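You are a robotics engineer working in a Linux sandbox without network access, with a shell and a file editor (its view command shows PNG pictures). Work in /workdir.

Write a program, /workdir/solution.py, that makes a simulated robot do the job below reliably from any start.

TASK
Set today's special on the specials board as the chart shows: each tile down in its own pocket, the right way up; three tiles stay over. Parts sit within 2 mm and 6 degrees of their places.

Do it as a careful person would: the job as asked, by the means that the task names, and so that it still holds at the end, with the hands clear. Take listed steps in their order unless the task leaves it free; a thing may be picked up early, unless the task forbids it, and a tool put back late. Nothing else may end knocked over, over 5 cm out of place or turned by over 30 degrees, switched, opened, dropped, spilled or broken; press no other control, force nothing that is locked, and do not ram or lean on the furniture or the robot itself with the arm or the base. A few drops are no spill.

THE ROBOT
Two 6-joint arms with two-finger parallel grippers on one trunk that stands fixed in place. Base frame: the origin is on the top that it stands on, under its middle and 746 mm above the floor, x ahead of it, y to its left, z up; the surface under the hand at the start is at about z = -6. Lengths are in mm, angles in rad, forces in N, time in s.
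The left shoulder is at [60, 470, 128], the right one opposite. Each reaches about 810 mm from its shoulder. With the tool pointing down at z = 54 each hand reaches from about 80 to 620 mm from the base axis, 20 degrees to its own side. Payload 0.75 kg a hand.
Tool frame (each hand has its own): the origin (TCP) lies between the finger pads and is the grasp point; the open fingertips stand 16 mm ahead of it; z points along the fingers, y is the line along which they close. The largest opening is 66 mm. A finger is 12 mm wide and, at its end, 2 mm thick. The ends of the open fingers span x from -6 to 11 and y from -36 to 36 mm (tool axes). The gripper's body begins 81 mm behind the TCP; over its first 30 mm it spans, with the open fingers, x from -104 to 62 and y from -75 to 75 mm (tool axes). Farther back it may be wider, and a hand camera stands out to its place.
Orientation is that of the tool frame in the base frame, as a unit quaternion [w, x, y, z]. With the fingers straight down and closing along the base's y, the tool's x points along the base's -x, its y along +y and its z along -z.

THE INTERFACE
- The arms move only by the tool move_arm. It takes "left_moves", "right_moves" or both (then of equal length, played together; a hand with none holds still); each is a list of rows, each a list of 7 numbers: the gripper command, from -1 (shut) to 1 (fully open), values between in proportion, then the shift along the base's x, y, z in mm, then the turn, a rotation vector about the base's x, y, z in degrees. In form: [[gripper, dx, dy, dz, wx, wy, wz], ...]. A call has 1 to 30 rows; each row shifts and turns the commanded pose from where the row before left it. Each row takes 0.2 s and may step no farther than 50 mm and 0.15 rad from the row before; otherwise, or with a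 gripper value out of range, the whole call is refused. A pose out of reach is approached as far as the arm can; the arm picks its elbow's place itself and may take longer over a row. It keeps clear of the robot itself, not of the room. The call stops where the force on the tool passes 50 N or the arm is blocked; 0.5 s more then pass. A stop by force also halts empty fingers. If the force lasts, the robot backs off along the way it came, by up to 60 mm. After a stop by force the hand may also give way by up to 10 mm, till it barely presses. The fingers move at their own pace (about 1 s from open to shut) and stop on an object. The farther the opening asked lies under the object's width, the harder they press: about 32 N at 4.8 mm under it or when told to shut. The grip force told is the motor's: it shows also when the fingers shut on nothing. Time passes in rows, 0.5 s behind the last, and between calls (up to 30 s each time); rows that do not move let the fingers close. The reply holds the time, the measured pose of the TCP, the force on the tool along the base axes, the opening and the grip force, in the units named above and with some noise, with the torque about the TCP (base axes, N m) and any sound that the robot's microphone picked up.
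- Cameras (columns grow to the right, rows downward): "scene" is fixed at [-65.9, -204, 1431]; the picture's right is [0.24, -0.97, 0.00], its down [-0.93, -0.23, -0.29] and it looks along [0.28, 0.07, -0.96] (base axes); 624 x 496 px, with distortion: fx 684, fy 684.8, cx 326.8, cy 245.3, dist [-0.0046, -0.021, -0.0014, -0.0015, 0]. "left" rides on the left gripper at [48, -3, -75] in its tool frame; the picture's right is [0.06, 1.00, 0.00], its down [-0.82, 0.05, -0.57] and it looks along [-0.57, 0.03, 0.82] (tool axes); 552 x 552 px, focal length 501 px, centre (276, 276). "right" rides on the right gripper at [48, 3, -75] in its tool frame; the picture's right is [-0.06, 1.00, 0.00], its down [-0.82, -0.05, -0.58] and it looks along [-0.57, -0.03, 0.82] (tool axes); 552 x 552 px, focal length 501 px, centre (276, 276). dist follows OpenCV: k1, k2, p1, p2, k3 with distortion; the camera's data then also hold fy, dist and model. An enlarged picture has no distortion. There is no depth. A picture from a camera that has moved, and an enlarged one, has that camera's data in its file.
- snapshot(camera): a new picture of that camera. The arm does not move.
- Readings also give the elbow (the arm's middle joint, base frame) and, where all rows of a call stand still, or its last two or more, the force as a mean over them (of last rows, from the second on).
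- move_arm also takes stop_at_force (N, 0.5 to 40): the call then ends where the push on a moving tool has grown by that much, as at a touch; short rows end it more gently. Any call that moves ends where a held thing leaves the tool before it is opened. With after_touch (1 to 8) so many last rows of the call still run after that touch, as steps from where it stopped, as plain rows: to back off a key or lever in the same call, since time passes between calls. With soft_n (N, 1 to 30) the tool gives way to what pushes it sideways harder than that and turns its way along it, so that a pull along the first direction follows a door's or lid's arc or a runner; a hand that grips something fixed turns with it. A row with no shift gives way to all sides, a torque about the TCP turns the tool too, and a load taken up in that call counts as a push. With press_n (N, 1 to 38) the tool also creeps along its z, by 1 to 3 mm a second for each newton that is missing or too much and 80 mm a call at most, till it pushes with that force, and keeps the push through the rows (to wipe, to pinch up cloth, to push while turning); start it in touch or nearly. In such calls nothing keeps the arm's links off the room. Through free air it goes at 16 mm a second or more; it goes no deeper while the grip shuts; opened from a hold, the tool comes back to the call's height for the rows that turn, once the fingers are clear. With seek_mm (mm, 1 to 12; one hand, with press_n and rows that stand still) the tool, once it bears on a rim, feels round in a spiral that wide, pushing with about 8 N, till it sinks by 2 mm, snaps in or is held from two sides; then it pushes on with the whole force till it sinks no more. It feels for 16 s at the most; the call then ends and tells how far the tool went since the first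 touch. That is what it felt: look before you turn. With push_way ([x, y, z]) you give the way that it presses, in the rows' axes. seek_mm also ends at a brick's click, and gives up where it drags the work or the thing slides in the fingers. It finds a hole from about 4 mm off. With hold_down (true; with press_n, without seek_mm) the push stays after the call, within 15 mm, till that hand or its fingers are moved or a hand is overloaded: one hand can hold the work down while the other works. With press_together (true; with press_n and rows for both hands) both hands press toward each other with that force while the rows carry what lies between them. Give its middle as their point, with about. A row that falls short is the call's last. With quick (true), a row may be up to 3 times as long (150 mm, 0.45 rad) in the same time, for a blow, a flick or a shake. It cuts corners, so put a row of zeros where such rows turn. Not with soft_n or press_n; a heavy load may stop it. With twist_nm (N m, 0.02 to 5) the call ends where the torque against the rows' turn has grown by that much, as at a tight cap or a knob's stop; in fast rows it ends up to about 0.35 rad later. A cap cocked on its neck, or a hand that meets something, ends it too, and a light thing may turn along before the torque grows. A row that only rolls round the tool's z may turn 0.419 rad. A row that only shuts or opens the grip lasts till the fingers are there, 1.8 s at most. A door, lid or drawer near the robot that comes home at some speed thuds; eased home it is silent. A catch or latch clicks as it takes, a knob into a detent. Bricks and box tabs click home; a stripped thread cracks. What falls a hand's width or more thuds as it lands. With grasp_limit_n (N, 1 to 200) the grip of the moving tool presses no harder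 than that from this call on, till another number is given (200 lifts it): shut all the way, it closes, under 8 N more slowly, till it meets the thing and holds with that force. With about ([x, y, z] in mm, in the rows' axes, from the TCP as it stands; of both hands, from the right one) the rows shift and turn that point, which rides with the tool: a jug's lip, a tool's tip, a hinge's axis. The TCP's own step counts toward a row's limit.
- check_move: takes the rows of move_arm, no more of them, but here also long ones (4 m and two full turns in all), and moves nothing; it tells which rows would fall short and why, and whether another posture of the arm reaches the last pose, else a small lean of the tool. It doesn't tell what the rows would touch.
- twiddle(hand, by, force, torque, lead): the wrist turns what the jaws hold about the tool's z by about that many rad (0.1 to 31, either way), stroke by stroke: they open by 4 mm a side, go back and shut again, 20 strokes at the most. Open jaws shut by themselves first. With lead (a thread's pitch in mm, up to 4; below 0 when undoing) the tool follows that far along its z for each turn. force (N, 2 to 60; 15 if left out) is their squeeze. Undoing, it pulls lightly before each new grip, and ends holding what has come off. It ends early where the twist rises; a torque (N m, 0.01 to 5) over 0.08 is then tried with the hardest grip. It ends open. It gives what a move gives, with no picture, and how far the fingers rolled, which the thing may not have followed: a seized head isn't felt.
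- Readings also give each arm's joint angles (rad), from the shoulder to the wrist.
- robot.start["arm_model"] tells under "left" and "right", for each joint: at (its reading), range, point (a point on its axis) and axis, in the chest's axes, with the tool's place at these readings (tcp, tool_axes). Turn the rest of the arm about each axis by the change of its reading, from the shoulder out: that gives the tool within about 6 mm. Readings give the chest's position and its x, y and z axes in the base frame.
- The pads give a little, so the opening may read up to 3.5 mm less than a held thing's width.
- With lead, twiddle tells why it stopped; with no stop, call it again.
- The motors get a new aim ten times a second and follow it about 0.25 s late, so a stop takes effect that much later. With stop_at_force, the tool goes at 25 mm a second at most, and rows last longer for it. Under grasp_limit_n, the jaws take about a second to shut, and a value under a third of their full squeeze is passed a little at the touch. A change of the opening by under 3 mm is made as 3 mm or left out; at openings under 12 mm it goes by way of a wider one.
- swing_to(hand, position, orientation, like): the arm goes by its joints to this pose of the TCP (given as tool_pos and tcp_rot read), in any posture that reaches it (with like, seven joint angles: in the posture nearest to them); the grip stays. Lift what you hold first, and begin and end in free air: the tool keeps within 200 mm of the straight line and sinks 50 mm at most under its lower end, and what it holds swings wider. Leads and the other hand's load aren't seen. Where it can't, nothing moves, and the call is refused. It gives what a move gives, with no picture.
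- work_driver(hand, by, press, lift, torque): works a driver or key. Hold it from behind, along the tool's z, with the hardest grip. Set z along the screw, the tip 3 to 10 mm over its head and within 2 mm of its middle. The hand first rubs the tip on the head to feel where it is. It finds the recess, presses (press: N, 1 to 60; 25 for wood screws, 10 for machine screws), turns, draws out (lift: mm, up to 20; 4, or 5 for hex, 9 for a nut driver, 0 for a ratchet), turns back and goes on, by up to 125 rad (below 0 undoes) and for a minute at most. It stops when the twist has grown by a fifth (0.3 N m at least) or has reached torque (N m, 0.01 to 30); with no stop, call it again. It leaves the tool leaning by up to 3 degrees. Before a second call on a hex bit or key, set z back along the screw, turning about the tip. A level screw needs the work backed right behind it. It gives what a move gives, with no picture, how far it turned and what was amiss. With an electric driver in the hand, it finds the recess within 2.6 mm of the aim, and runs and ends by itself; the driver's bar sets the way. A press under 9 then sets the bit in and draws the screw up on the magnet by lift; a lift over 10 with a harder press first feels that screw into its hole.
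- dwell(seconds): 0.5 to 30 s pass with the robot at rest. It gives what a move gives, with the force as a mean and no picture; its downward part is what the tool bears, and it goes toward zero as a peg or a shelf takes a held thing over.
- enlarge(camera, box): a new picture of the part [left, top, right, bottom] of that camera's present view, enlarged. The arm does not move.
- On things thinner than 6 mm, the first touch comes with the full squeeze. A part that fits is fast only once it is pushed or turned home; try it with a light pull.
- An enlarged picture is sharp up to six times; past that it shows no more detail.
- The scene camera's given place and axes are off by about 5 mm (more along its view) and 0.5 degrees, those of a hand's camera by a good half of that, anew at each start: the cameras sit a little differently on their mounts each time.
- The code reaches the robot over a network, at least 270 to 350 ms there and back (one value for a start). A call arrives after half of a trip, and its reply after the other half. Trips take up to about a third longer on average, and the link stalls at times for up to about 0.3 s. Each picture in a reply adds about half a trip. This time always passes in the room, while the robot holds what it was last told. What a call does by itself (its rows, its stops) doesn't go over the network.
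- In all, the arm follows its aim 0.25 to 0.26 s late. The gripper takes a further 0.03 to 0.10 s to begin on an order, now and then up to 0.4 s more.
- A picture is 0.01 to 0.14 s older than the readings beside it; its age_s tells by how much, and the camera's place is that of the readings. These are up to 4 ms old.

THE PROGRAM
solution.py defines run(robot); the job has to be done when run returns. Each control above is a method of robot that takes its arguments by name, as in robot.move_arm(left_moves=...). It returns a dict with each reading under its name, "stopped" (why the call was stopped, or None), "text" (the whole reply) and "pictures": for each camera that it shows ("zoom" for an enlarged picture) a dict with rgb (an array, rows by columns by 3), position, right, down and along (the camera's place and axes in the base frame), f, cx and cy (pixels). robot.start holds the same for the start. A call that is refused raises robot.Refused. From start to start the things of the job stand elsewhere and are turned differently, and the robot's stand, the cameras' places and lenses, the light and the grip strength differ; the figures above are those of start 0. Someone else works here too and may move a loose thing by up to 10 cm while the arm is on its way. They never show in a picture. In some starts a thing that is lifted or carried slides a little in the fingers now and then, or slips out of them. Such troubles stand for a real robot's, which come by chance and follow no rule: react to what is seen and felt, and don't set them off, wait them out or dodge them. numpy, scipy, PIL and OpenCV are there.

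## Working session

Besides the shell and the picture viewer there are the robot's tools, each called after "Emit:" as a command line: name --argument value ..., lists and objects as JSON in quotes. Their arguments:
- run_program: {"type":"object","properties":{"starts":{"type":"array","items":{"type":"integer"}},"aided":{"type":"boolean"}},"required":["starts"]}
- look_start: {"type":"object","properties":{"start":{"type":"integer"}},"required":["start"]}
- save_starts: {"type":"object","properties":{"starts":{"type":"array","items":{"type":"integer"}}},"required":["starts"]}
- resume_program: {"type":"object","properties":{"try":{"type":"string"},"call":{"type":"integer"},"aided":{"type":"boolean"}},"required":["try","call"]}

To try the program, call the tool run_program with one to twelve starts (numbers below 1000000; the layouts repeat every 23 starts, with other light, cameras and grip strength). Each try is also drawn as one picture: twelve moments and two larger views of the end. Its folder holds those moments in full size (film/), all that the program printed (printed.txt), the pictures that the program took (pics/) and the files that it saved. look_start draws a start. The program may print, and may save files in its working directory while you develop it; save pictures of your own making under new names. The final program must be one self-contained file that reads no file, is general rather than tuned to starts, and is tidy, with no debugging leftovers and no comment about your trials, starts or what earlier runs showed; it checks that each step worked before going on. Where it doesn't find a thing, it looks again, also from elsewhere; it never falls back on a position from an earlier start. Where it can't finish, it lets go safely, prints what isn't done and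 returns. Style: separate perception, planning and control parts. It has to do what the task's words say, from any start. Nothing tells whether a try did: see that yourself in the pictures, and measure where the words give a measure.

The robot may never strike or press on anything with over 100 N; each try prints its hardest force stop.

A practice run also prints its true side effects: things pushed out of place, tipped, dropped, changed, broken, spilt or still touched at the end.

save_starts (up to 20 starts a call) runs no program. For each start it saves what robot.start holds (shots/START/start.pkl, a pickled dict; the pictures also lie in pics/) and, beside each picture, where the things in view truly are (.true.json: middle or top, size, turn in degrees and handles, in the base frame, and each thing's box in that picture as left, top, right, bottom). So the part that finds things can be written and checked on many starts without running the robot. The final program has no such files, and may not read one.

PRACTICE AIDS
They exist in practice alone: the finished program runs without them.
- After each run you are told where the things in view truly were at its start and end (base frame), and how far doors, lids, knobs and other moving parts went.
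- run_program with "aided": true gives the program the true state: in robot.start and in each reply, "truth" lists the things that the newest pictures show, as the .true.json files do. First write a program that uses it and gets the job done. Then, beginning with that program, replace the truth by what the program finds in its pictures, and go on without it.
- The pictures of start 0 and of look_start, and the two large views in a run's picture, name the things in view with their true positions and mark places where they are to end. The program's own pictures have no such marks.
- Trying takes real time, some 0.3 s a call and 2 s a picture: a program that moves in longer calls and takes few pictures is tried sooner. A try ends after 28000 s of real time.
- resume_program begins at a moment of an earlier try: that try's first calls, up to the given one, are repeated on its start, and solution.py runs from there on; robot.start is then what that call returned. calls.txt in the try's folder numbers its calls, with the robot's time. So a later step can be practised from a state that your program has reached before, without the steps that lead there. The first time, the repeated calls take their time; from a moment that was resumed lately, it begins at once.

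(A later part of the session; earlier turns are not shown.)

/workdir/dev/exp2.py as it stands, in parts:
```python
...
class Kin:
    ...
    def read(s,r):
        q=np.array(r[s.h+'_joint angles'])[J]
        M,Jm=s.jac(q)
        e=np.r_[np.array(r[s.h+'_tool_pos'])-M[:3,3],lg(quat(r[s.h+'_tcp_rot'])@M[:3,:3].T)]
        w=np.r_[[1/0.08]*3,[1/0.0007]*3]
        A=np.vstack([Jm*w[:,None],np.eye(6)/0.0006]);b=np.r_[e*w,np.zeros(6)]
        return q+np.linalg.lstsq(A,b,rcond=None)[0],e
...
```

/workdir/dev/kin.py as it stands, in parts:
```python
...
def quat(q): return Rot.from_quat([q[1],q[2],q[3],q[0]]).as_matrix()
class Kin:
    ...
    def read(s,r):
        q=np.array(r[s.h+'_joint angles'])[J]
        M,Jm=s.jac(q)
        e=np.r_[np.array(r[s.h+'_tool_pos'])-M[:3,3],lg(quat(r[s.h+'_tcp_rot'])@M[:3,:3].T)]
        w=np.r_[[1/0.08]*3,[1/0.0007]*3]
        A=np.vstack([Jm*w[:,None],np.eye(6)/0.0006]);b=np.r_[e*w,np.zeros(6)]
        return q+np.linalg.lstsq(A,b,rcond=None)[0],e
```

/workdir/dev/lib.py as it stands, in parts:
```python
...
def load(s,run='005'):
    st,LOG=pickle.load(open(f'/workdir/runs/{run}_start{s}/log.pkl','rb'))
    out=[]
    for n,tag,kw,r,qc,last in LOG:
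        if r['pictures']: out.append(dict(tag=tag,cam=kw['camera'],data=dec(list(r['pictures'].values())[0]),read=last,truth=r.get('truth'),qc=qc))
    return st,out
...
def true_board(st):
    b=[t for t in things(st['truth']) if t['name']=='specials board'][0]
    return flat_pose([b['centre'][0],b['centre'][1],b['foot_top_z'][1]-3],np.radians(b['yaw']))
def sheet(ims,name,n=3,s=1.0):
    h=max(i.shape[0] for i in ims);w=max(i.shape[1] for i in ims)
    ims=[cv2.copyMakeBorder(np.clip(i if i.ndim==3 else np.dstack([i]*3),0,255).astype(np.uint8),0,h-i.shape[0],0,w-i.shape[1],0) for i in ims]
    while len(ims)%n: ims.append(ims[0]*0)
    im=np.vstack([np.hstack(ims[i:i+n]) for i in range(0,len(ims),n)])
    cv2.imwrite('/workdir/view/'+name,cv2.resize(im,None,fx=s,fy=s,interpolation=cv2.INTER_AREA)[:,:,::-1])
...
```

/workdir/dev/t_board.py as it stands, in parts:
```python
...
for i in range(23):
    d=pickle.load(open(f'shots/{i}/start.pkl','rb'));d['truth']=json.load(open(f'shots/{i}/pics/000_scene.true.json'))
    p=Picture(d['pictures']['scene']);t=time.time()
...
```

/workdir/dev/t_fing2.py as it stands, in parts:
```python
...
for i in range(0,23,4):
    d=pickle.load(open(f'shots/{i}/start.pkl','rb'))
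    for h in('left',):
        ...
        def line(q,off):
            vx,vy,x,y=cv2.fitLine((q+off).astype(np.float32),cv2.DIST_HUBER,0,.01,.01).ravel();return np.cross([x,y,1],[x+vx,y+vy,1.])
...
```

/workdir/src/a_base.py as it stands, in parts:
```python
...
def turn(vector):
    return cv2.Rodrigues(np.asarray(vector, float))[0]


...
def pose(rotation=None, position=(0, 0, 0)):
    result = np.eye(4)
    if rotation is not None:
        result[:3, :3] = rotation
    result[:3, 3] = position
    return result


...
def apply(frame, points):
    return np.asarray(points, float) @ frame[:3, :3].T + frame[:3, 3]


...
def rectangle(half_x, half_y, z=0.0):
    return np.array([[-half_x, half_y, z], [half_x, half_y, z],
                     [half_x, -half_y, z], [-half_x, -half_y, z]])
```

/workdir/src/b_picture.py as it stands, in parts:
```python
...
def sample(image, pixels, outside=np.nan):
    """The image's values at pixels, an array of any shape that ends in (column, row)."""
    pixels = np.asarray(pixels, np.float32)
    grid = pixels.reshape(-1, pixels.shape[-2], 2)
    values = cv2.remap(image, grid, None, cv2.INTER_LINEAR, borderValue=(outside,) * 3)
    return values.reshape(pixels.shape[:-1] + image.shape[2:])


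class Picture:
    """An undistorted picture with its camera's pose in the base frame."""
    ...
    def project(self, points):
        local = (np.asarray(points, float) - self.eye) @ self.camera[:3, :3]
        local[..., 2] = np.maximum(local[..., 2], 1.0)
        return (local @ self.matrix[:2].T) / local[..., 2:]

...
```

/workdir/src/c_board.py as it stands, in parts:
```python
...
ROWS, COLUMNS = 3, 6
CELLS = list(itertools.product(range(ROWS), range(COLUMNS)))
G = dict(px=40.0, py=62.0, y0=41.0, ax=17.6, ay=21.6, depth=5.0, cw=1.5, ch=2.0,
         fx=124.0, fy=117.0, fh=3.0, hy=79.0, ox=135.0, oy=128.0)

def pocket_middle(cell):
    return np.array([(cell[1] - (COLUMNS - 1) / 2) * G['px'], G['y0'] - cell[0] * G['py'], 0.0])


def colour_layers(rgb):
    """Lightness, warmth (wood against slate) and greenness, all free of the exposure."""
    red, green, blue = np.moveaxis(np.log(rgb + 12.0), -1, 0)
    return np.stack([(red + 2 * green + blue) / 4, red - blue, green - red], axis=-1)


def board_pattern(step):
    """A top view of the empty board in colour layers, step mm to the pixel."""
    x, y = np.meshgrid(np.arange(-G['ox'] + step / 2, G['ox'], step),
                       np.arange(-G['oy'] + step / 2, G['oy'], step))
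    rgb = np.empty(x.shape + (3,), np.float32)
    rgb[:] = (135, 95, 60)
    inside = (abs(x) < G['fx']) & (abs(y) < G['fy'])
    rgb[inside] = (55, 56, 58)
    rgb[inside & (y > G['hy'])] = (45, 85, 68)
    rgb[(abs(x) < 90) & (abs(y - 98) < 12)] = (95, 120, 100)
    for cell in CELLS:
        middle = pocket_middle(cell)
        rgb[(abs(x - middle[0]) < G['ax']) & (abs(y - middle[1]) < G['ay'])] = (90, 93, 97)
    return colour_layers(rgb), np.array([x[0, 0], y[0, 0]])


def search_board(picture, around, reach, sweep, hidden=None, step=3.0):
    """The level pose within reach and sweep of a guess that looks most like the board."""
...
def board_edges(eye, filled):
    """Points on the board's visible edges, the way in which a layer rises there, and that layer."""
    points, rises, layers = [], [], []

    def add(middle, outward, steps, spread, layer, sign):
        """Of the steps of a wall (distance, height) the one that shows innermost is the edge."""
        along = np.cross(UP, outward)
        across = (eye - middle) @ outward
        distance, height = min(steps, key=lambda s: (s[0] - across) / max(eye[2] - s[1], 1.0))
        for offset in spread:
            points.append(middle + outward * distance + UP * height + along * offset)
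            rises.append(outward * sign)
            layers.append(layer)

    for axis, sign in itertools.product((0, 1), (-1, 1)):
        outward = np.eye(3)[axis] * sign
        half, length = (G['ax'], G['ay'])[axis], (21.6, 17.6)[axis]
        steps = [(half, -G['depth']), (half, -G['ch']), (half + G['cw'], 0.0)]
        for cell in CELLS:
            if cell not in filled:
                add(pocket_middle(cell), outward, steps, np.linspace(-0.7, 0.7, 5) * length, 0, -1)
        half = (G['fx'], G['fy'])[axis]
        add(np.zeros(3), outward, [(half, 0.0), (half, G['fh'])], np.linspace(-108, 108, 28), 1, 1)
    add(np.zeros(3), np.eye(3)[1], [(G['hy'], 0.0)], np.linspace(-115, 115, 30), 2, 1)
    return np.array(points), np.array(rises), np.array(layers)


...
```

View /workdir/view/a.png

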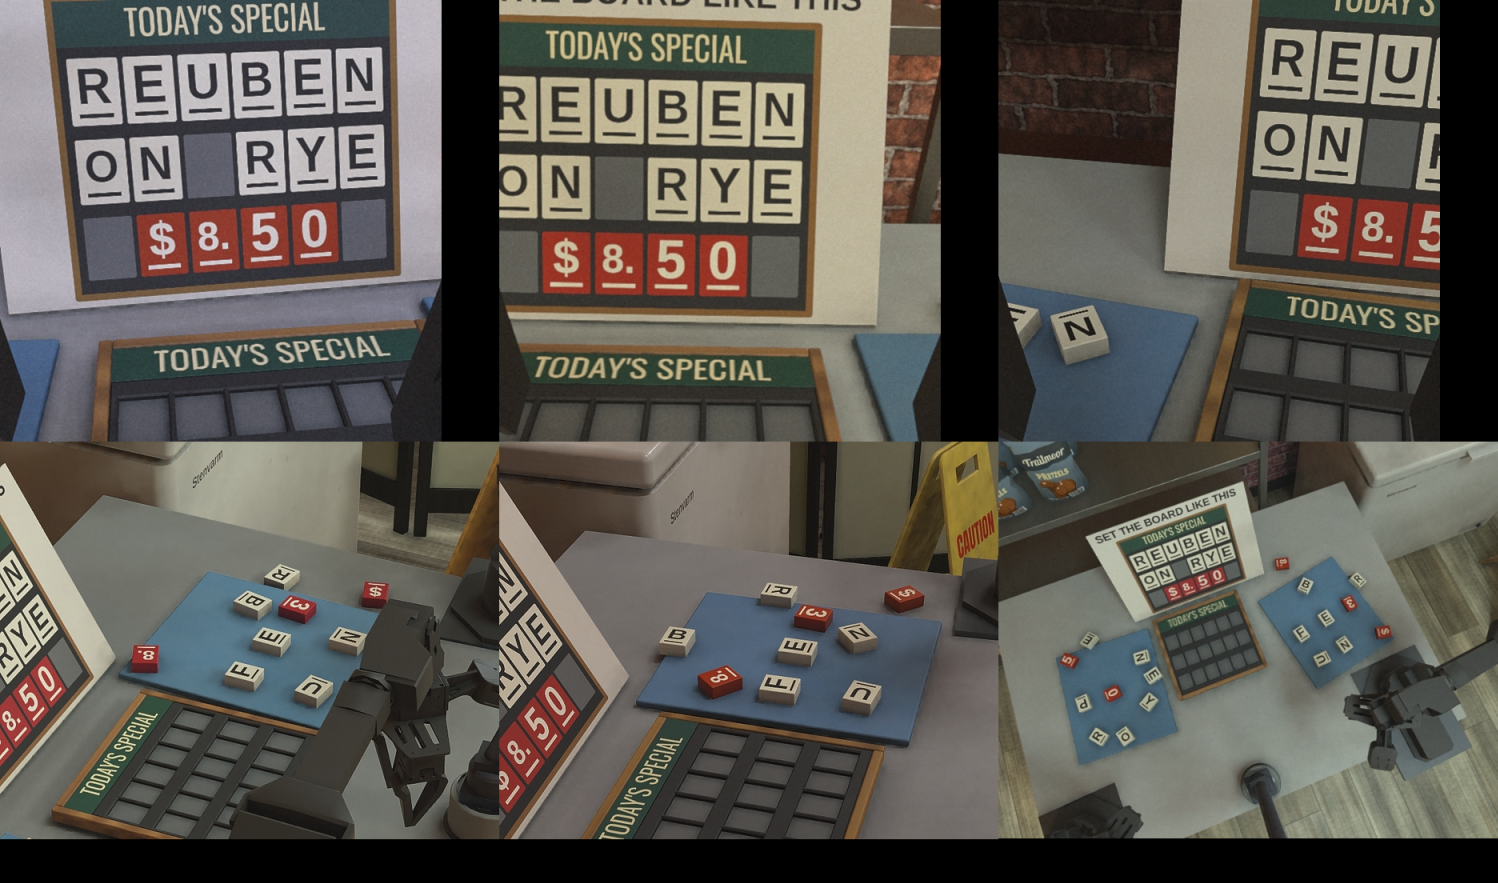

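```bash
cd /workdir
cat > src/d_tiles.py <<'E'

# ======================================================================================
# Perception: the chart and the tiles
# ======================================================================================

def blobs(mask):
    """Area, middle and second moments of each connected patch of a mask."""
    count, labels, stats, middles = cv2.connectedComponentsWithStats(mask.astype(np.uint8))
    rows, columns = np.nonzero(mask)
    owner = labels[rows, columns]
    offsets = np.column_stack([columns, rows]) - middles[owner]
    area = stats[:, cv2.CC_STAT_AREA].astype(float)
    moments = np.stack([np.bincount(owner, offsets[:, i] * offsets[:, j], count)
                        for i in (0, 1) for j in (0, 1)], axis=1).reshape(-1, 2, 2)
    keep = (area >= 12) & (np.arange(count) > 0)
    return area[keep], middles[keep], moments[keep] / area[keep, None, None] + np.eye(2) / 12


def find_marks(picture):
    """Bars with a glyph beside them, as (light ink?, [bar's left end, right end, glyph's middle])."""
    green = cv2.GaussianBlur(picture.rgb[..., 1], (0, 0), 0.7)
    marks = []
    levels = np.linspace(*np.percentile(green, [1, 99.8]), 11)[[5, 6, 4, 7, 3, 8, 2]]
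    for light, level in itertools.product((False, True), levels):
        area, middles, moments = blobs((green > level) == light)
        spreads, axes = np.linalg.eigh(moments)
        width, length = np.sqrt(12 * spreads).T
        is_bar = (length > 2.8 * width) & (length < 25 * width) & (area > 0.8 * length * width)
        for bar in np.nonzero(is_bar & (length > 9))[0]:
            offsets = middles - middles[bar]
            along = axes[bar, :, 1]
            across = offsets @ [along[1], -along[0]]
            near = ((abs(across) > 2.5 * width[bar]) & (abs(across) < 12 * width[bar])
                    & (abs(offsets @ along) < abs(across) + 0.1 * length[bar])
                    & (area > 0.9 * area[bar]) & (area < 7 * area[bar]))
            for glyph in np.nonzero(near)[0]:
                half = along * np.sign(across[glyph]) * length[bar] / 2
                mark = np.array([middles[bar] - half, middles[bar] + half, middles[glyph]])
                if not any(light == other_light and abs(mark - other).max() < 0.07 * length[bar]
                           for other_light, other in marks):
                    marks.append((light, mark))
    return marks

E
cat > dev/t_art.py <<'E'
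exec(open('/workdir/dev/lib.py').read())
ims=[]
st,P=load(0)
def refine(p,c,W,H,mar=4,s=8):
    for it in range(4):
        Hm=cv2.getPerspectiveTransform(rectangle(W/2,H/2)[:,:2].astype('f4'),np.float32(c))
        x,y=np.meshgrid(np.arange(-W/2-mar,W/2+mar+.01,1/s),-np.arange(-H/2-mar,H/2+mar+.01,1/s))
        im=sample(p.rgb,cv2.perspectiveTransform(np.dstack([x,y]),Hm),0);g=cv2.GaussianBlur(im[...,0],(0,0),1.5);gy,gx=np.gradient(g);L=[]
        m=mar*s
        for d,sl in((gy,np.s_[:2*m-12,2*m:-2*m]),(-gx,np.s_[2*m:-2*m,-2*m+12:]),(-gy,np.s_[-2*m+12:,2*m:-2*m]),(gx,np.s_[2*m:-2*m,:2*m-12])):
            a=d[sl];ax=0 if a.shape[0]<a.shape[1] else 1;k=np.expand_dims(a.argmax(ax),ax)
            pts=np.c_[np.take_along_axis(x[sl],k,ax).ravel(),np.take_along_axis(y[sl],k,ax).ravel()]
            vx,vy,x0,y0=cv2.fitLine(pts.astype('f4'),cv2.DIST_L1,0,.01,.01).ravel();L.append(np.cross([x0,y0,1],[x0+vx,y0+vy,1.]))
        q=np.array([np.cross(L[i-1],L[i]) for i in range(4)]);c=cv2.perspectiveTransform((q[:,:2]/q[:,2:])[None],Hm)[0]
    g=im[...,1];ins=(abs(x)<W/2-1.5)&(abs(y)<H/2-1.5);th=np.percentile(g[ins],[5,95]).mean();mk=ins&((g<th)==(np.median(g[ins])>th))
    a,mi,mo=blobs(mk);mi=mi/s*[1,-1]+[-W/2-mar,H/2+mar];b=mi[:,1].argmin()
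    gl=mk&(y>mi[b,1]+3)
    print('bar',mi[b],np.sqrt(12*np.diag(mo[b]))/s,'glyph',mi[a.argmax()],np.array([x[gl].min(),x[gl].max(),y[gl].min(),y[gl].max()]))
    return im
for e in P:
    if e['tag'] not in('tile','hchart') or (e['tag'],e['cam'])==('hchart','right'):continue
    p=Picture(e['data']);t=time.time();ms=find_marks(p);print(e['tag'],len(ms),round(time.time()-t,2))
    n=0
    for l,m in ms:
        L=np.linalg.norm(m[0]-m[1]);d=m[2]-m[:2].mean(0)
        if e['tag']=='tile' and (np.linalg.norm(m[2]-[276,90])>70):continue
        if not 0.6<np.linalg.norm(d)/L<0.9 or (e['tag']=='hchart' and d[1]<0):continue
        A=cv2.getAffineTransform(np.float32([[-12,-15],[12,-15],[0,3]]),np.float32(m))
        ims.append(refine(p,rectangle(17,21,1)@A.T,34,42));n+=1
        if e['tag']=='tile':break
sheet(ims,'a.png',9,0.5)
E
python3 dev/t_art.py
```

```text
hchart 54 0.12
bar [ -0.13 -14.91] [22.8   2.46] glyph [-0.41  3.62] [-10.75  10.    -6.62  13.75]
bar [ -0.08 -14.96] [22.69  2.5 ] glyph [-0.3   3.64] [-9.88  9.38 -7.12 14.5 ]
bar [ -0.25 -14.95] [22.93  2.5 ] glyph [-0.55  3.14] [-10.25   9.25  -7.38  14.75]
bar [ -3.12 -17.26] [24.75  4.36] glyph [-2.09  0.03] [-15.38   9.75 -11.25  19.38]
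bar [  0.08 -14.96] [23.32  2.92] glyph [-0.05  3.68] [-9.    8.75 -9.5  16.88]
bar [ -0.56 -12.89] [24.23  3.71] glyph [-1.83  6.1 ] [-8.88 10.12 -2.62 15.25]
bar [ -0.09 -14.9 ] [23.05  2.94] glyph [-0.22  4.02] [-9.62  9.62 -9.38 16.88]
bar [ -0.08 -14.96] [23.31  2.9 ] glyph [-0.54  3.7 ] [-9.62  8.62 -9.5  16.88]
tile 24 0.11
bar [ -1.67 -15.88] [21.29  2.29] glyph [-1.49  3.49] [-10.5    9.25  -9.25  14.12]
tile 43 0.09
bar [  0.21 -15.06] [23.25  2.41] glyph [-1.67  3.56] [-9.75 10.38 -8.75 16.  ]
tile 7 0.1
bar [ -0.02 -15.19] [23.32  2.5 ] glyph [-1.73  3.58] [-9.88 10.25 -8.88 16.  ]
tile 18 0.1
bar [  1.48 -15.23] [21.41  2.42] glyph [1.4  3.42] [-7.62 10.5  -8.   14.88]
tile 12 0.1
bar [ -0.14 -14.43] [23.09  2.43] glyph [-0.14  3.96] [-10.75  10.5   -6.75  14.62]
tile 22 0.1
bar [  0.23 -14.68] [23.23  2.53] glyph [0.69 3.44] [-8.88 10.38 -7.12 15.5 ]
tile 13 0.1
bar [  1.27 -15.17] [21.43  2.35] glyph [0.58 3.4 ] [-7.88 11.   -8.   14.75]
tile 14 0.1
bar [  0.08 -15.19] [23.15  2.32] glyph [-0.08  3.54] [-10.     9.75  -8.    15.  ]
tile 5 0.1
bar [  0.16 -14.95] [23.12  2.54] glyph [0.73 4.14] [-9.   11.25 -7.38 14.25]
tile 15 0.1
bar [  0.15 -15.17] [22.9   2.36] glyph [-1.64  3.52] [-9.75 10.38 -8.75 15.88]
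```

View /workdir/view/a.png

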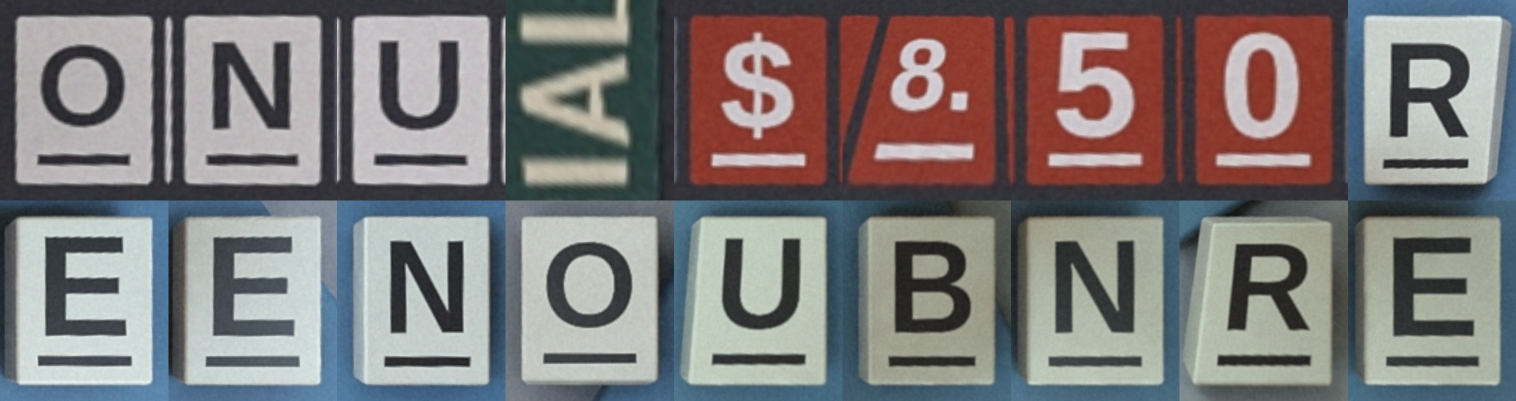

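```bash
cd /workdir; cat > dev/t_hull.py <<'E'
exec(open('/workdir/dev/lib.py').read())
from kin import quat
xs,ys,zs=np.arange(-220,120,4.),np.arange(-140,141,4.),np.arange(-280,30,4.)
V=np.stack(np.meshgrid(xs,ys,zs,indexing='ij'),-1);acc=np.zeros(V.shape[:3]);n=0
import json
for i in range(23):
    d=pickle.load(open(f'shots/{i}/start.pkl','rb'));p=Picture(d['pictures']['scene']);d['truth']=json.load(open(f'shots/{i}/pics/000_scene.true.json'))
    b=search_board(p,true_board(d),60,0.05);off=b[:3,3]-true_board(d)[:3,3]
    tab=np.nanmedian(sample(p.grey,p.project([[[150,y,0] for y in range(-100,100,10)]])))
    sat=(p.rgb.max(2)-p.rgb.min(2))/(p.rgb.max(2)+15)
    dark=((p.grey<0.62*tab)&(sat<0.22)).astype('f4')
    w=4 if i in(6,13,22,10) else 1
    for h in('left','right'):
        T=pose(quat(d[h+'_tcp_rot']),np.array(d[h+'_tool_pos'])+off*0.8)
        acc+=w*sample(dark,p.project(apply(T,V)),1);n+=w
acc/=n
ims=[]
for im,a,b in((acc.max(1).T,xs,zs),(acc.max(0).T,ys,zs),(acc[:,:,zs>-190].max(2).T,xs,ys)):
    im=cv2.applyColorMap(cv2.resize((np.clip((im-.5)*2,0,1)*255).astype('u1'),None,fx=6,fy=6),cv2.COLORMAP_JET)[:,:,::-1].copy()
    for v in range(-250,150,50):
        u=int((v-a[0])*1.5+3);cv2.line(im,(u,0),(u,999),(255,255,255));cv2.putText(im,str(v),(u,12),0,.4,(255,255,255))
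        u=int((v-b[0])*1.5+3);cv2.line(im,(0,u),(999,u),(255,255,255));cv2.putText(im,str(v),(0,u),0,.4,(255,255,255))
    ims.append(im)
for i,c in((22,(395,100)),(13,(315,105)),(6,(355,125))):
    d=pickle.load(open(f'shots/{i}/start.pkl','rb'));r=85 if i==13 else 60
    ims.append(cv2.resize(d['pictures']['scene']['rgb'][c[1]-r:c[1]+r,c[0]-r:c[0]+r],(460,460),interpolation=cv2.INTER_CUBIC))
sheet(ims,'a.png',3,0.9)
E
python3 dev/t_hull.py
```

```text
(no output)
```

View /workdir/view/a.png

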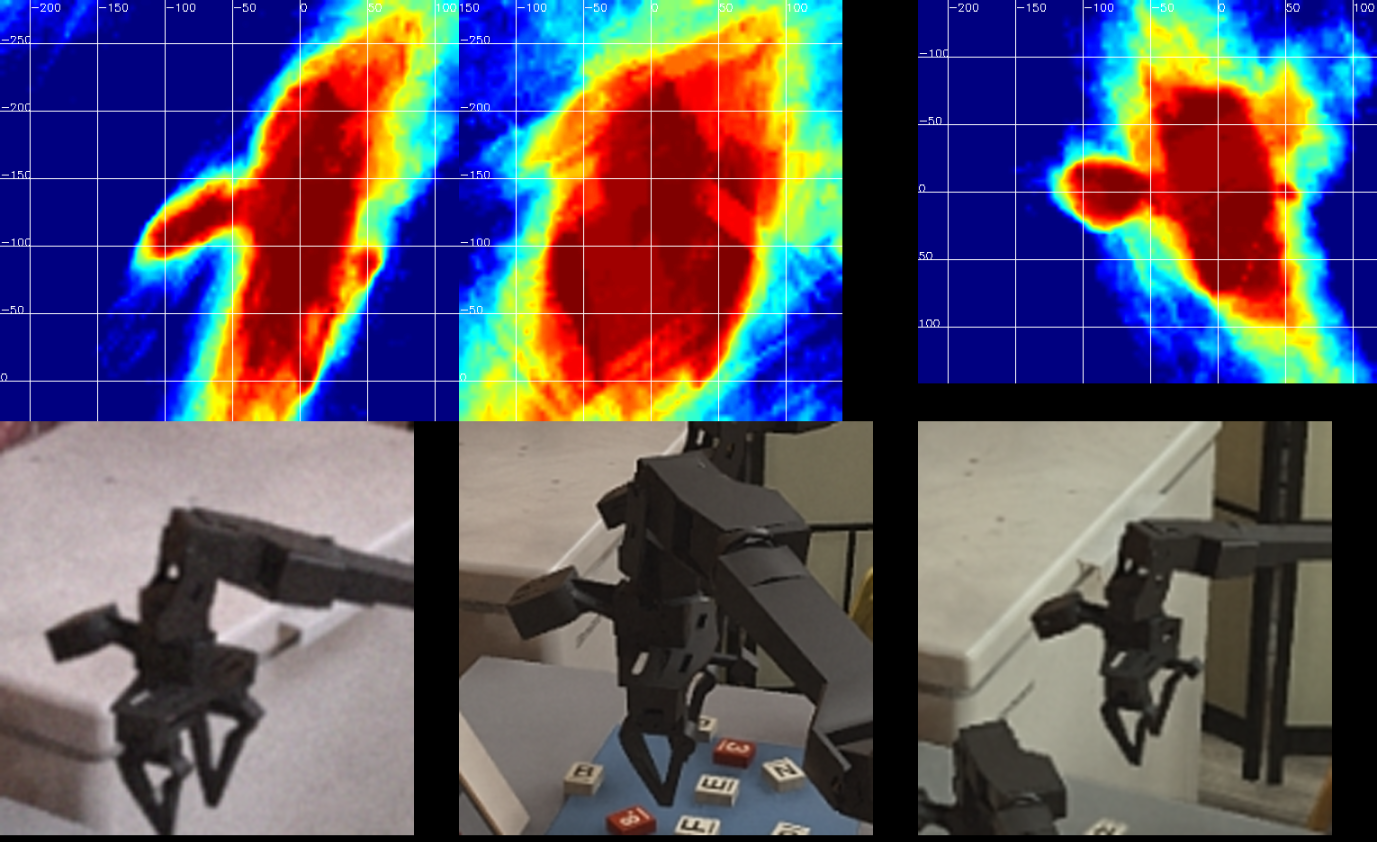

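```bash
cd /workdir
cat >> src/d_tiles.py <<'E'

def plane_grid(xs, ys):
    return np.stack(np.meshgrid(xs, ys), axis=-1).astype(float)


def mapped(homography, points):
    points = np.asarray(points, float)
    return cv2.perspectiveTransform(points.reshape(1, -1, 2), homography).reshape(points.shape)


def mark_map(mark, glyph_middle):
    """The map from a face's own mm to the picture that its mark implies."""
    own = np.float32([[-BAR_HALF[0], BAR_Y], [BAR_HALF[0], BAR_Y], glyph_middle])
    return np.vstack([cv2.getAffineTransform(own, np.float32(mark)), [0, 0, 1]])


def chart_middle(cell):
    return CHART_PITCH * [cell[1], -cell[0]]


def chart_lattice(marks):
    """The largest set of marks that stand in rows and columns, as {(row, column): mark}."""
    maps = [mark_map(mark, (-0.8, 3.6)) for _, mark in marks]
    bars = np.array([mark[:2] for _, mark in marks])
    ends = np.array([[-BAR_HALF[0], BAR_Y], [BAR_HALF[0], BAR_Y]])
    largest = {}
    for seed in range(len(marks)):
        cells, queue = {(0, 0): seed}, [(0, 0)]
        for cell in queue:
            local = mapped(np.linalg.inv(maps[cells[cell]]), bars)
            for step in ((0, 1), (0, -1), (1, 0), (-1, 0), (0, 2), (0, -2)):
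                miss = abs(local - ends - chart_middle(step)).max(axis=(1, 2))
                other = (cell[0] + step[0], cell[1] + step[1])
                if miss.min() < 9 and other not in cells and len(cells) < len(CELLS):
                    cells[other] = int(miss.argmin())
                    queue.append(other)
        largest = max(largest, cells, key=len)
    return {cell: marks[index][1] for cell, index in largest.items()}

E
cat > src/d0_const.py <<'E'

TILE = np.array([34.0, 42.0, 17.0])
BAR_HALF, BAR_Y = (11.5, 1.25), -14.9
CHART_PITCH = np.array([37.3, 47.5])
E
cat > dev/t_chart.py <<'E'
exec(open('/workdir/dev/lib.py').read())
from scipy.signal import find_peaks
ims=[]
for s in (0,6,13):
    st,P=load(s)
    for e in P:
        if e['tag'] not in('zchart',):continue
        p=Picture(e['data']);L=chart_lattice(find_marks(p));o=np.min(list(L),0)
        H=cv2.findHomography(np.array([chart_middle(c-o)+[0,BAR_Y] for c in L]),np.array([m[:2].mean(0) for m in L.values()]))[0]
        xs,ys=np.arange(-90,280,.25),np.arange(130,-150,-.25)
        im=sample(p.rgb,mapped(H,plane_grid(xs,ys)),0);ims.append(im[::3,::3]);print(s,len(L))
        if s==0:
          for prof,a in((im[abs(ys+19).argmin(),:,1],xs),(im[:,abs(xs-14.5).argmin(),1],ys)):
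            d=np.gradient(prof);pk,_=find_peaks(abs(d),height=6,distance=8);print([(float(a[k]),int(d[k])) for k in pk])
        g=plane_grid([0,186],[0,-95]).reshape(-1,2)
        ok,r,t=cv2.solvePnP(np.c_[g,np.zeros(4)],mapped(H,g),p.matrix,None,flags=cv2.SOLVEPNP_IPPE);F=p.camera@pose(turn(r),t.ravel());print(F[:3].ravel(),p.eye,true_board(st)[2,3]-18)
sheet(ims,'a.png',3,1)
E
python3 dev/t_chart.py
```

```text
0 15
[(-74.25, 45), (-27.5, -37), (-22.25, -12), (-16.75, 43), (17.0, -64), (20.5, 47), (54.25, -51), (58.0, 41), (91.75, -50), (95.0, 52), (128.75, -51), (132.5, 54), (166.0, -58), (169.25, 45), (203.25, -57), (209.25, 13), (214.5, 29), (261.25, -23)]
[(121.75, 22), (118.5, -7), (84.25, 34), (71.25, -66), (69.0, 51), (55.25, -34), (51.0, -8), (24.75, -7), (18.5, 75), (-20.25, -44), (-29.0, 51), (-68.25, -52), (-76.75, 15), (-115.5, -17), (-123.75, 15), (-128.25, 33), (-132.25, -24)]
[  0.03   0.65  -0.76 507.26  -1.     0.07   0.02  39.26   0.07   0.75   0.65 405.63] [ -65.9 -204.  1431. ] -6.0
6 15
[ -0.02   0.52  -0.85 390.88  -1.    -0.07  -0.02 600.8   -0.07   0.85   0.52 536.07] [-314.  1793.2 1480.4] -4.0
13 15
[ -0.01   0.51  -0.86 520.69  -1.    -0.07  -0.03 350.73  -0.07   0.86   0.51 308.  ] [168.6 876.  684.9] -8.0
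```

View /workdir/view/a.png

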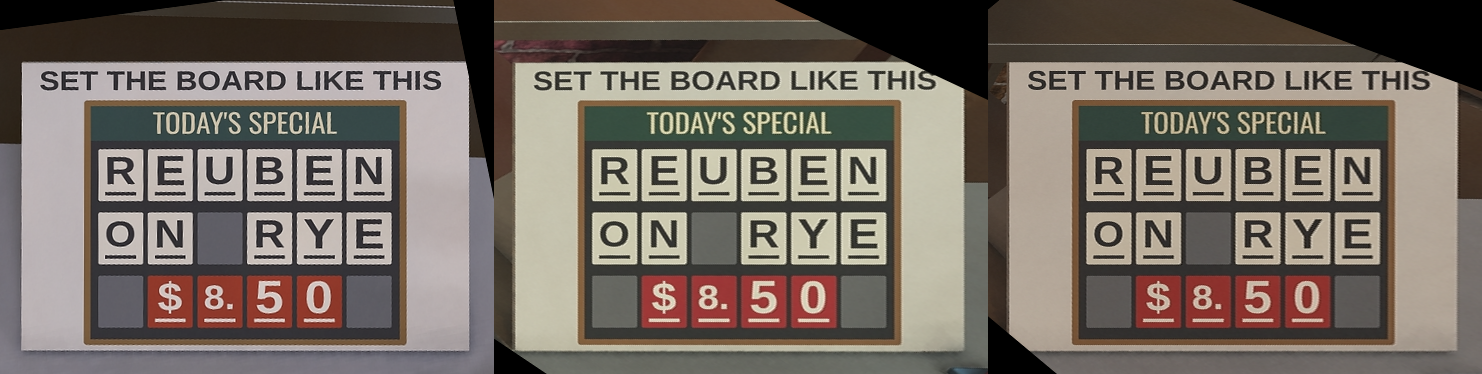

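```bash
cd /workdir; rm src/d0_const.py; python3 - <<'E'
import re
s=open('src/c_board.py').read()
a=s.index("G = dict(");b=s.index("def pocket_middle")
s=s[:a]+'''BOARD_HALF = (135.0, 128.0)
BOARD_HEIGHT = 18.0
SLATE_HALF = (123.5, 116.6)       # inside the wooden frame
FRAME_RISE = 0.8
HEADER_Y = 79.3
POCKET_PITCH = (40.0, 62.0)
TOP_ROW_Y = 42.1
POCKET_HALF = (17.5, 21.3)
POCKET_DEPTH = 4.1
CHAMFER = 1.55


'''+s[b:]
s=s.replace("""    return np.array([(cell[1] - (COLUMNS - 1) / 2) * G['px'], G['y0'] - cell[0] * G['py'], 0.0])""",
"""    return np.array([(cell[1] - (COLUMNS - 1) / 2) * POCKET_PITCH[0],
                     TOP_ROW_Y - cell[0] * POCKET_PITCH[1], 0.0])""")
s=s.replace("""    x, y = np.meshgrid(np.arange(-G['ox'] + step / 2, G['ox'], step),
                       np.arange(-G['oy'] + step / 2, G['oy'], step))""","""    x, y = np.meshgrid(*(np.arange(step / 2 - half, half, step) for half in BOARD_HALF))""")
s=s.replace("(G['ax'], G['ay'])[axis], (21.6, 17.6)[axis]","POCKET_HALF[axis], POCKET_HALF[1 - axis]").replace("(G['fx'], G['fy'])[axis]","SLATE_HALF[axis]")
for k,v in dict(ax='POCKET_HALF[0]',ay='POCKET_HALF[1]',depth='POCKET_DEPTH',cw='CHAMFER',ch='CHAMFER',fx='SLATE_HALF[0]',fy='SLATE_HALF[1]',fh='FRAME_RISE',hy='HEADER_Y').items(): s=s.replace(f"G['{k}']",v)
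open('src/c_board.py','w').write(s)
s=open('src/d_tiles.py').read()
s=s.replace("def blobs(mask):",'''TILE = np.array([34.0, 42.0, 17.0])
TILE_ROUNDING = 1.0
BAR_HALF, BAR_Y = (11.4, 1.2), -14.8          # the bar under each glyph tells the right way up
FACE_SIZE = (58, 74)                          # pixels of a face's patch
FACE_MAP = np.array([[0.5, 0, -14.25], [0, -0.5, 18.25], [0, 0, 1]])     # from these to mm
CHART_PITCH = np.array([37.5, 51.3])          # on the scale on which its tiles have their true size
CHART_FRAME = (-25.0, 212.8, -135.0, 58.0)
CHART_SHEET = (-75.0, 263.0, -142.0, 92.0)
MISMATCH_LIMIT = 0.5


def blobs(mask):''')
s+='''
@dataclass(eq=False)
class Glyph:
    light: bool
    ink: np.ndarray
    middle: np.ndarray


@dataclass
class Chart:
    cells: dict               # (row, column): Glyph, for the pockets that get a tile
    eye: np.ndarray
    sheet: np.ndarray         # its corners as seen from the eye, true but for their distance

    @property
    def glyphs(self):
        return list(dict.fromkeys(self.cells.values()))

    def corners(self, table_height):
        """The sheet's corners, lower ones first, given that it stands on the table."""
        return self.eye + self.sheet * (table_height - self.eye[2]) / self.sheet[:2, 2].mean()


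def face_ink(picture, homography, light):
    """A face's patch, from 0 (ground) to 1 (ink); None if it has no contrast or is cut off."""
    fine = plane_grid(*(np.arange(2 * size) / 2 - 0.25 for size in FACE_SIZE))
    patch = sample(picture.rgb, mapped(homography @ FACE_MAP, fine))
    patch = cv2.GaussianBlur(cv2.resize(patch, FACE_SIZE, interpolation=cv2.INTER_AREA), (0, 0), 0.9)
    if not np.isfinite(patch).all():
        return None
    red, green = np.median(patch, axis=(0, 1))[:2]
    ground, ink = np.percentile(patch[..., 1], [30, 96] if light else [70, 4])
    if abs(ink - ground) < 0.25 * max(ink, ground) or light != (red > 1.35 * green):
        return None
    return np.clip((patch[..., 1] - ground) / (ink - ground), 0, 1).astype(np.float32)


def mismatch(ink, other):
    """The worst local difference of two patches: near 1 where one has a stroke that the other lacks."""
    def excess(first, second):
        return cv2.GaussianBlur(first - cv2.dilate(second, np.ones((3, 3))), (0, 0), 1.0)[2:-2, 2:-2].max()
    return max(excess(ink, other), excess(other, ink))


def match_glyph(picture, mark, glyph):
    """The mismatch of the marked face with a glyph, and the map from its mm to the picture."""
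    homography = mark_map(mark, glyph.middle)
    ink = face_ink(picture, homography, glyph.light)
    if ink is None or cv2.matchTemplate(ink, glyph.ink, cv2.TM_CCOEFF_NORMED)[0, 0] < 0.55:
        return 1.0, homography
    try:
        warp = cv2.findTransformECC(glyph.ink, ink, np.eye(3, dtype=np.float32), cv2.MOTION_HOMOGRAPHY,
                                    (cv2.TERM_CRITERIA_COUNT | cv2.TERM_CRITERIA_EPS, 15, 1e-4), None, 5)[1]
    except cv2.error:
        return 1.0, homography
    homography = homography @ FACE_MAP @ warp @ np.linalg.inv(FACE_MAP)
    ink = face_ink(picture, homography, glyph.light)
    return (1.0 if ink is None else mismatch(ink, glyph.ink)), homography


def chart_map(picture, lattice):
    """The map from the chart's mm to the picture that lays its frame on warm colour, and its marks."""
    left, right, bottom, top = CHART_FRAME
    ring = np.vstack([plane_grid([left, right], np.linspace(bottom, top, 12)).reshape(-1, 2),
                      plane_grid(np.linspace(left, right, 12), [bottom, top]).reshape(-1, 2)])
    warmth = colour_layers(cv2.GaussianBlur(picture.rgb, (0, 0), 1.0))[..., 1].copy()
    options = []
    for corner in CELLS:
        cells = [tuple(map(int, cell)) for cell in np.array(list(lattice)) - np.min(list(lattice), axis=0) + corner]
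        if set(cells) <= set(CELLS):
            homography = cv2.findHomography(np.array([chart_middle(cell) + [0, BAR_Y] for cell in cells]),
                                            np.array([mark[:2].mean(axis=0) for mark in lattice.values()]))[0]
            if homography is not None:
                options.append((sample(warmth, mapped(homography, ring), 0).mean(), homography,
                                dict(zip(cells, lattice.values()))))
    return max(options, key=lambda option: option[0])[1:] if options else (None, {})


def shows_gap(picture, homography):
    """Whether a cell of the chart is an even grey field, lighter than the slate around it."""
    field = sample(picture.grey, mapped(homography, plane_grid(np.arange(-12, 12), np.arange(-16, 16))))
    field = field.reshape(4, 8, 3, 8).mean(axis=(1, 3))
    slate = np.median(sample(picture.grey, mapped(homography, plane_grid(np.arange(-12, 12), [-25.5, 24]))))
    return field.min() > 1.2 * slate and field.max() < 1.3 * field.min()


def plane_poses(picture, homography, corners):
    """The two poses of a plane that explain its map into the picture, the better one first."""
    _, turns, shifts, _ = cv2.solvePnPGeneric(corners, mapped(homography, corners[:, :2]), picture.matrix,
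                                              None, flags=cv2.SOLVEPNP_IPPE)
    return [picture.camera @ pose(turn(vector), shift.ravel()) for vector, shift in zip(turns, shifts)
            if np.isfinite(vector).all() and np.isfinite(shift).all()]


def read_chart(picture):
    """The chart, if every one of its cells can be read in the picture."""
    marks = find_marks(picture)
    lattice = chart_lattice(marks) if marks else {}
    homography, marked = chart_map(picture, lattice) if len(lattice) > COLUMNS else (None, {})
    if homography is None:
        return None
    cells = {}
    for cell in CELLS:
        x, y = chart_middle(cell)
        to_picture = homography @ np.array([[1, 0, x], [0, 1, y], [0, 0, 1]])
        if cell not in marked:
            if shows_gap(picture, to_picture):
                continue
            return None
        light = face_ink(picture, to_picture, True) is not None
        ink = face_ink(picture, to_picture, light)
        if ink is None or ink[:, [0, -1]].max() > 0.7:
            return None
        area, middles, _ = blobs(ink > 0.5)
        glyph = Glyph(light, ink, mapped(FACE_MAP, middles[area.argmax()]))
        cells[cell] = next((known for known in cells.values()
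                            if known.light == light and mismatch(ink, known.ink) < 0.3), glyph)
    left, right, bottom, top = CHART_SHEET
    corners = np.array([[left, bottom, 0], [right, bottom, 0], [right, top, 0], [left, top, 0]])
    frames = plane_poses(picture, homography, corners)
    return Chart(cells, picture.eye, apply(frames[0], corners) - picture.eye) if frames else None


@dataclass(eq=False)
class Face:
    glyph: Glyph              # None for a tile that the chart doesn't show
    mismatch: float
    homography: np.ndarray


def find_faces(picture, glyphs):
    """All tile faces in the picture, each with the glyph that it bears."""
    faces = []
    for light, mark in find_marks(picture):
        for glyph in glyphs:
            if glyph.light == light:
                difference_, homography = match_glyph(picture, mark, glyph)
                if difference_ < 0.97:
                    faces.append(Face(glyph if difference_ < MISMATCH_LIMIT else None, difference_, homography))
    distinct = []
    for face in sorted(faces, key=lambda face: face.mismatch):
        middle = mapped(face.homography, [0, 0])
        if all(np.linalg.norm(mapped(np.linalg.inv(other.homography), middle)) > 24 for other in distinct):
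            distinct.append(face)
    return distinct

'''
open('src/d_tiles.py','w').write(s)
E
cat > dev/t_faces.py <<'E'
exec(open('/workdir/dev/lib.py').read())
TXT=['REUBEN','ON RYE',' $850 ']
ims=[];CH={}
for s in (0,6,11,13,21,8):
    st,P=load(s);ch=None
    for e in P:
        if e['tag'] in('zchart','hchart','chart'):
            c=read_chart(Picture(e['data']))
            if c: print(s,e['tag'],len(c.cells),len(c.glyphs),c.corners(true_board(st)[2,3]-18)[:3].round().ravel())
            ch=ch or c
    if not ch: print(s,'NO CHART');ch=CH[0]
    CH[s]=ch
    nm={g:TXT[c[0]][c[1]] for c,g in ch.cells.items()};nm[None]='?'
    for e in P:
        if e['tag'] in('zleft','zright'):
            p=Picture(e['data']);t=time.time();F=find_faces(p,ch.glyphs)
            print(' ',e['tag'],round(time.time()-t,2),' '.join(f'{nm[f.glyph]}{int(f.mismatch*100)}' for f in F))
            for f in F:
                if f.mismatch>0.27:
                    im=sample(p.rgb,mapped(f.homography,plane_grid(np.arange(-20,20,.5),np.arange(25,-30,-.5))),0);cv2.putText(im,f'{nm[f.glyph]}{int(f.mismatch*100)}',(2,106),0,.5,(255,255,0));ims.append(im)
sheet(ims,'a.png',16)
E
python3 dev/t_faces.py
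```

```text
0 zchart 15 11 [ 552.  189.  -11.  576. -235.   -1.  737. -221.  245.]
0 chart 15 11 [ 550.  213.    4.  648. -216.  -16.  772. -200.  263.]
0 hchart 15 11 [ 551.  213.    3.  648. -216.  -15.  771. -200.  263.]
0 chart 15 11 [ 604.  219.  -16.  553. -200.    4.  653. -198.  279.]
0 hchart 15 11 [ 602.  218.  -16.  555. -201.    4.  655. -199.  279.]
  zleft 0.6 51 U1 O1 81 R1 $1 R1 01 E2 B2 52 E2 N2 R3 E3 O4 N4 Y6 ?95
  zright 0.41 00 $1 81 $1 51 81 E2 B3 N4 R6 U7
6 zchart 15 11 [ 583.  231.    1.  561. -208.   -9.  714. -222.  254.]
6 chart 15 11 [ 675.  262.  -12.  563. -173.    4.  663. -188.  298.]
6 hchart 15 11 [ 674.  262.  -12.  563. -174.    4.  666. -190.  297.]
6 chart 15 11 [ 648.  253.  -21.  569. -185.   13.  699. -186.  294.]
6 hchart 15 11 [ 644.  251.  -21.  572. -186.   13.  701. -186.  292.]
  zleft 0.32 $0 81 01 52 R3 Y5 E5 O6 N7 E30
  zright 0.43 50 00 Y0 E1 E7 N8 B9 U11 $19 R20 828 ?95
11 chart 15 11 [ 572.  306.   -2.  523.  -95.   -0.  644. -109.  252.]
  zleft 0.49 51 81 R1 N1 O2 $2 B2 O5 05 Y7 57 N8 E10 E12 R13
  zright 0.39 00 51 $2 82 N7 U7 E11 R12 B16 ?90
13 zchart 15 11 [ 574.  244.   -2.  553. -193.  -14.  705. -207.  248.]
13 chart 15 11 [ 593.  255.  -11.  504. -136.   -5.  614. -156.  250.]
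13 chart 15 11 [ 586.  262.  -23.  538. -160.    7.  666. -155.  272.]
  zleft 0.31 01 51 $1 R1 81 O2 E2 E5 Y5 O9 N9
  zright 0.43 50 01 81 81 E1 Y1 U7 R7 E8 B14 N17 $18 ?96
21 chart 15 11 [ 589.  194.  -10.  524. -209.    4.  621. -216.  269.]
  zleft 0.42 $2 02 53 Y10 O11 E16 R17 E19 N21
  zright 0.43 00 $1 82 53 E3 B3 Y4 85 N5 R5 E6 N10 R11 U11 E13 B17 ?93
8 chart 15 11 [ 533.  108.   11.  572. -303.  -13.  677. -308.  253.]
  zleft 0.33 04 55 N13 Y14 O15 R18 E19 E20 ?94
  zright 0.6 55 06 R7 $8 88 $10 810 B11 N11 N12 Y13 N14 N14 B15 U16 R17 U18 E18 E19 E19 ?95
```

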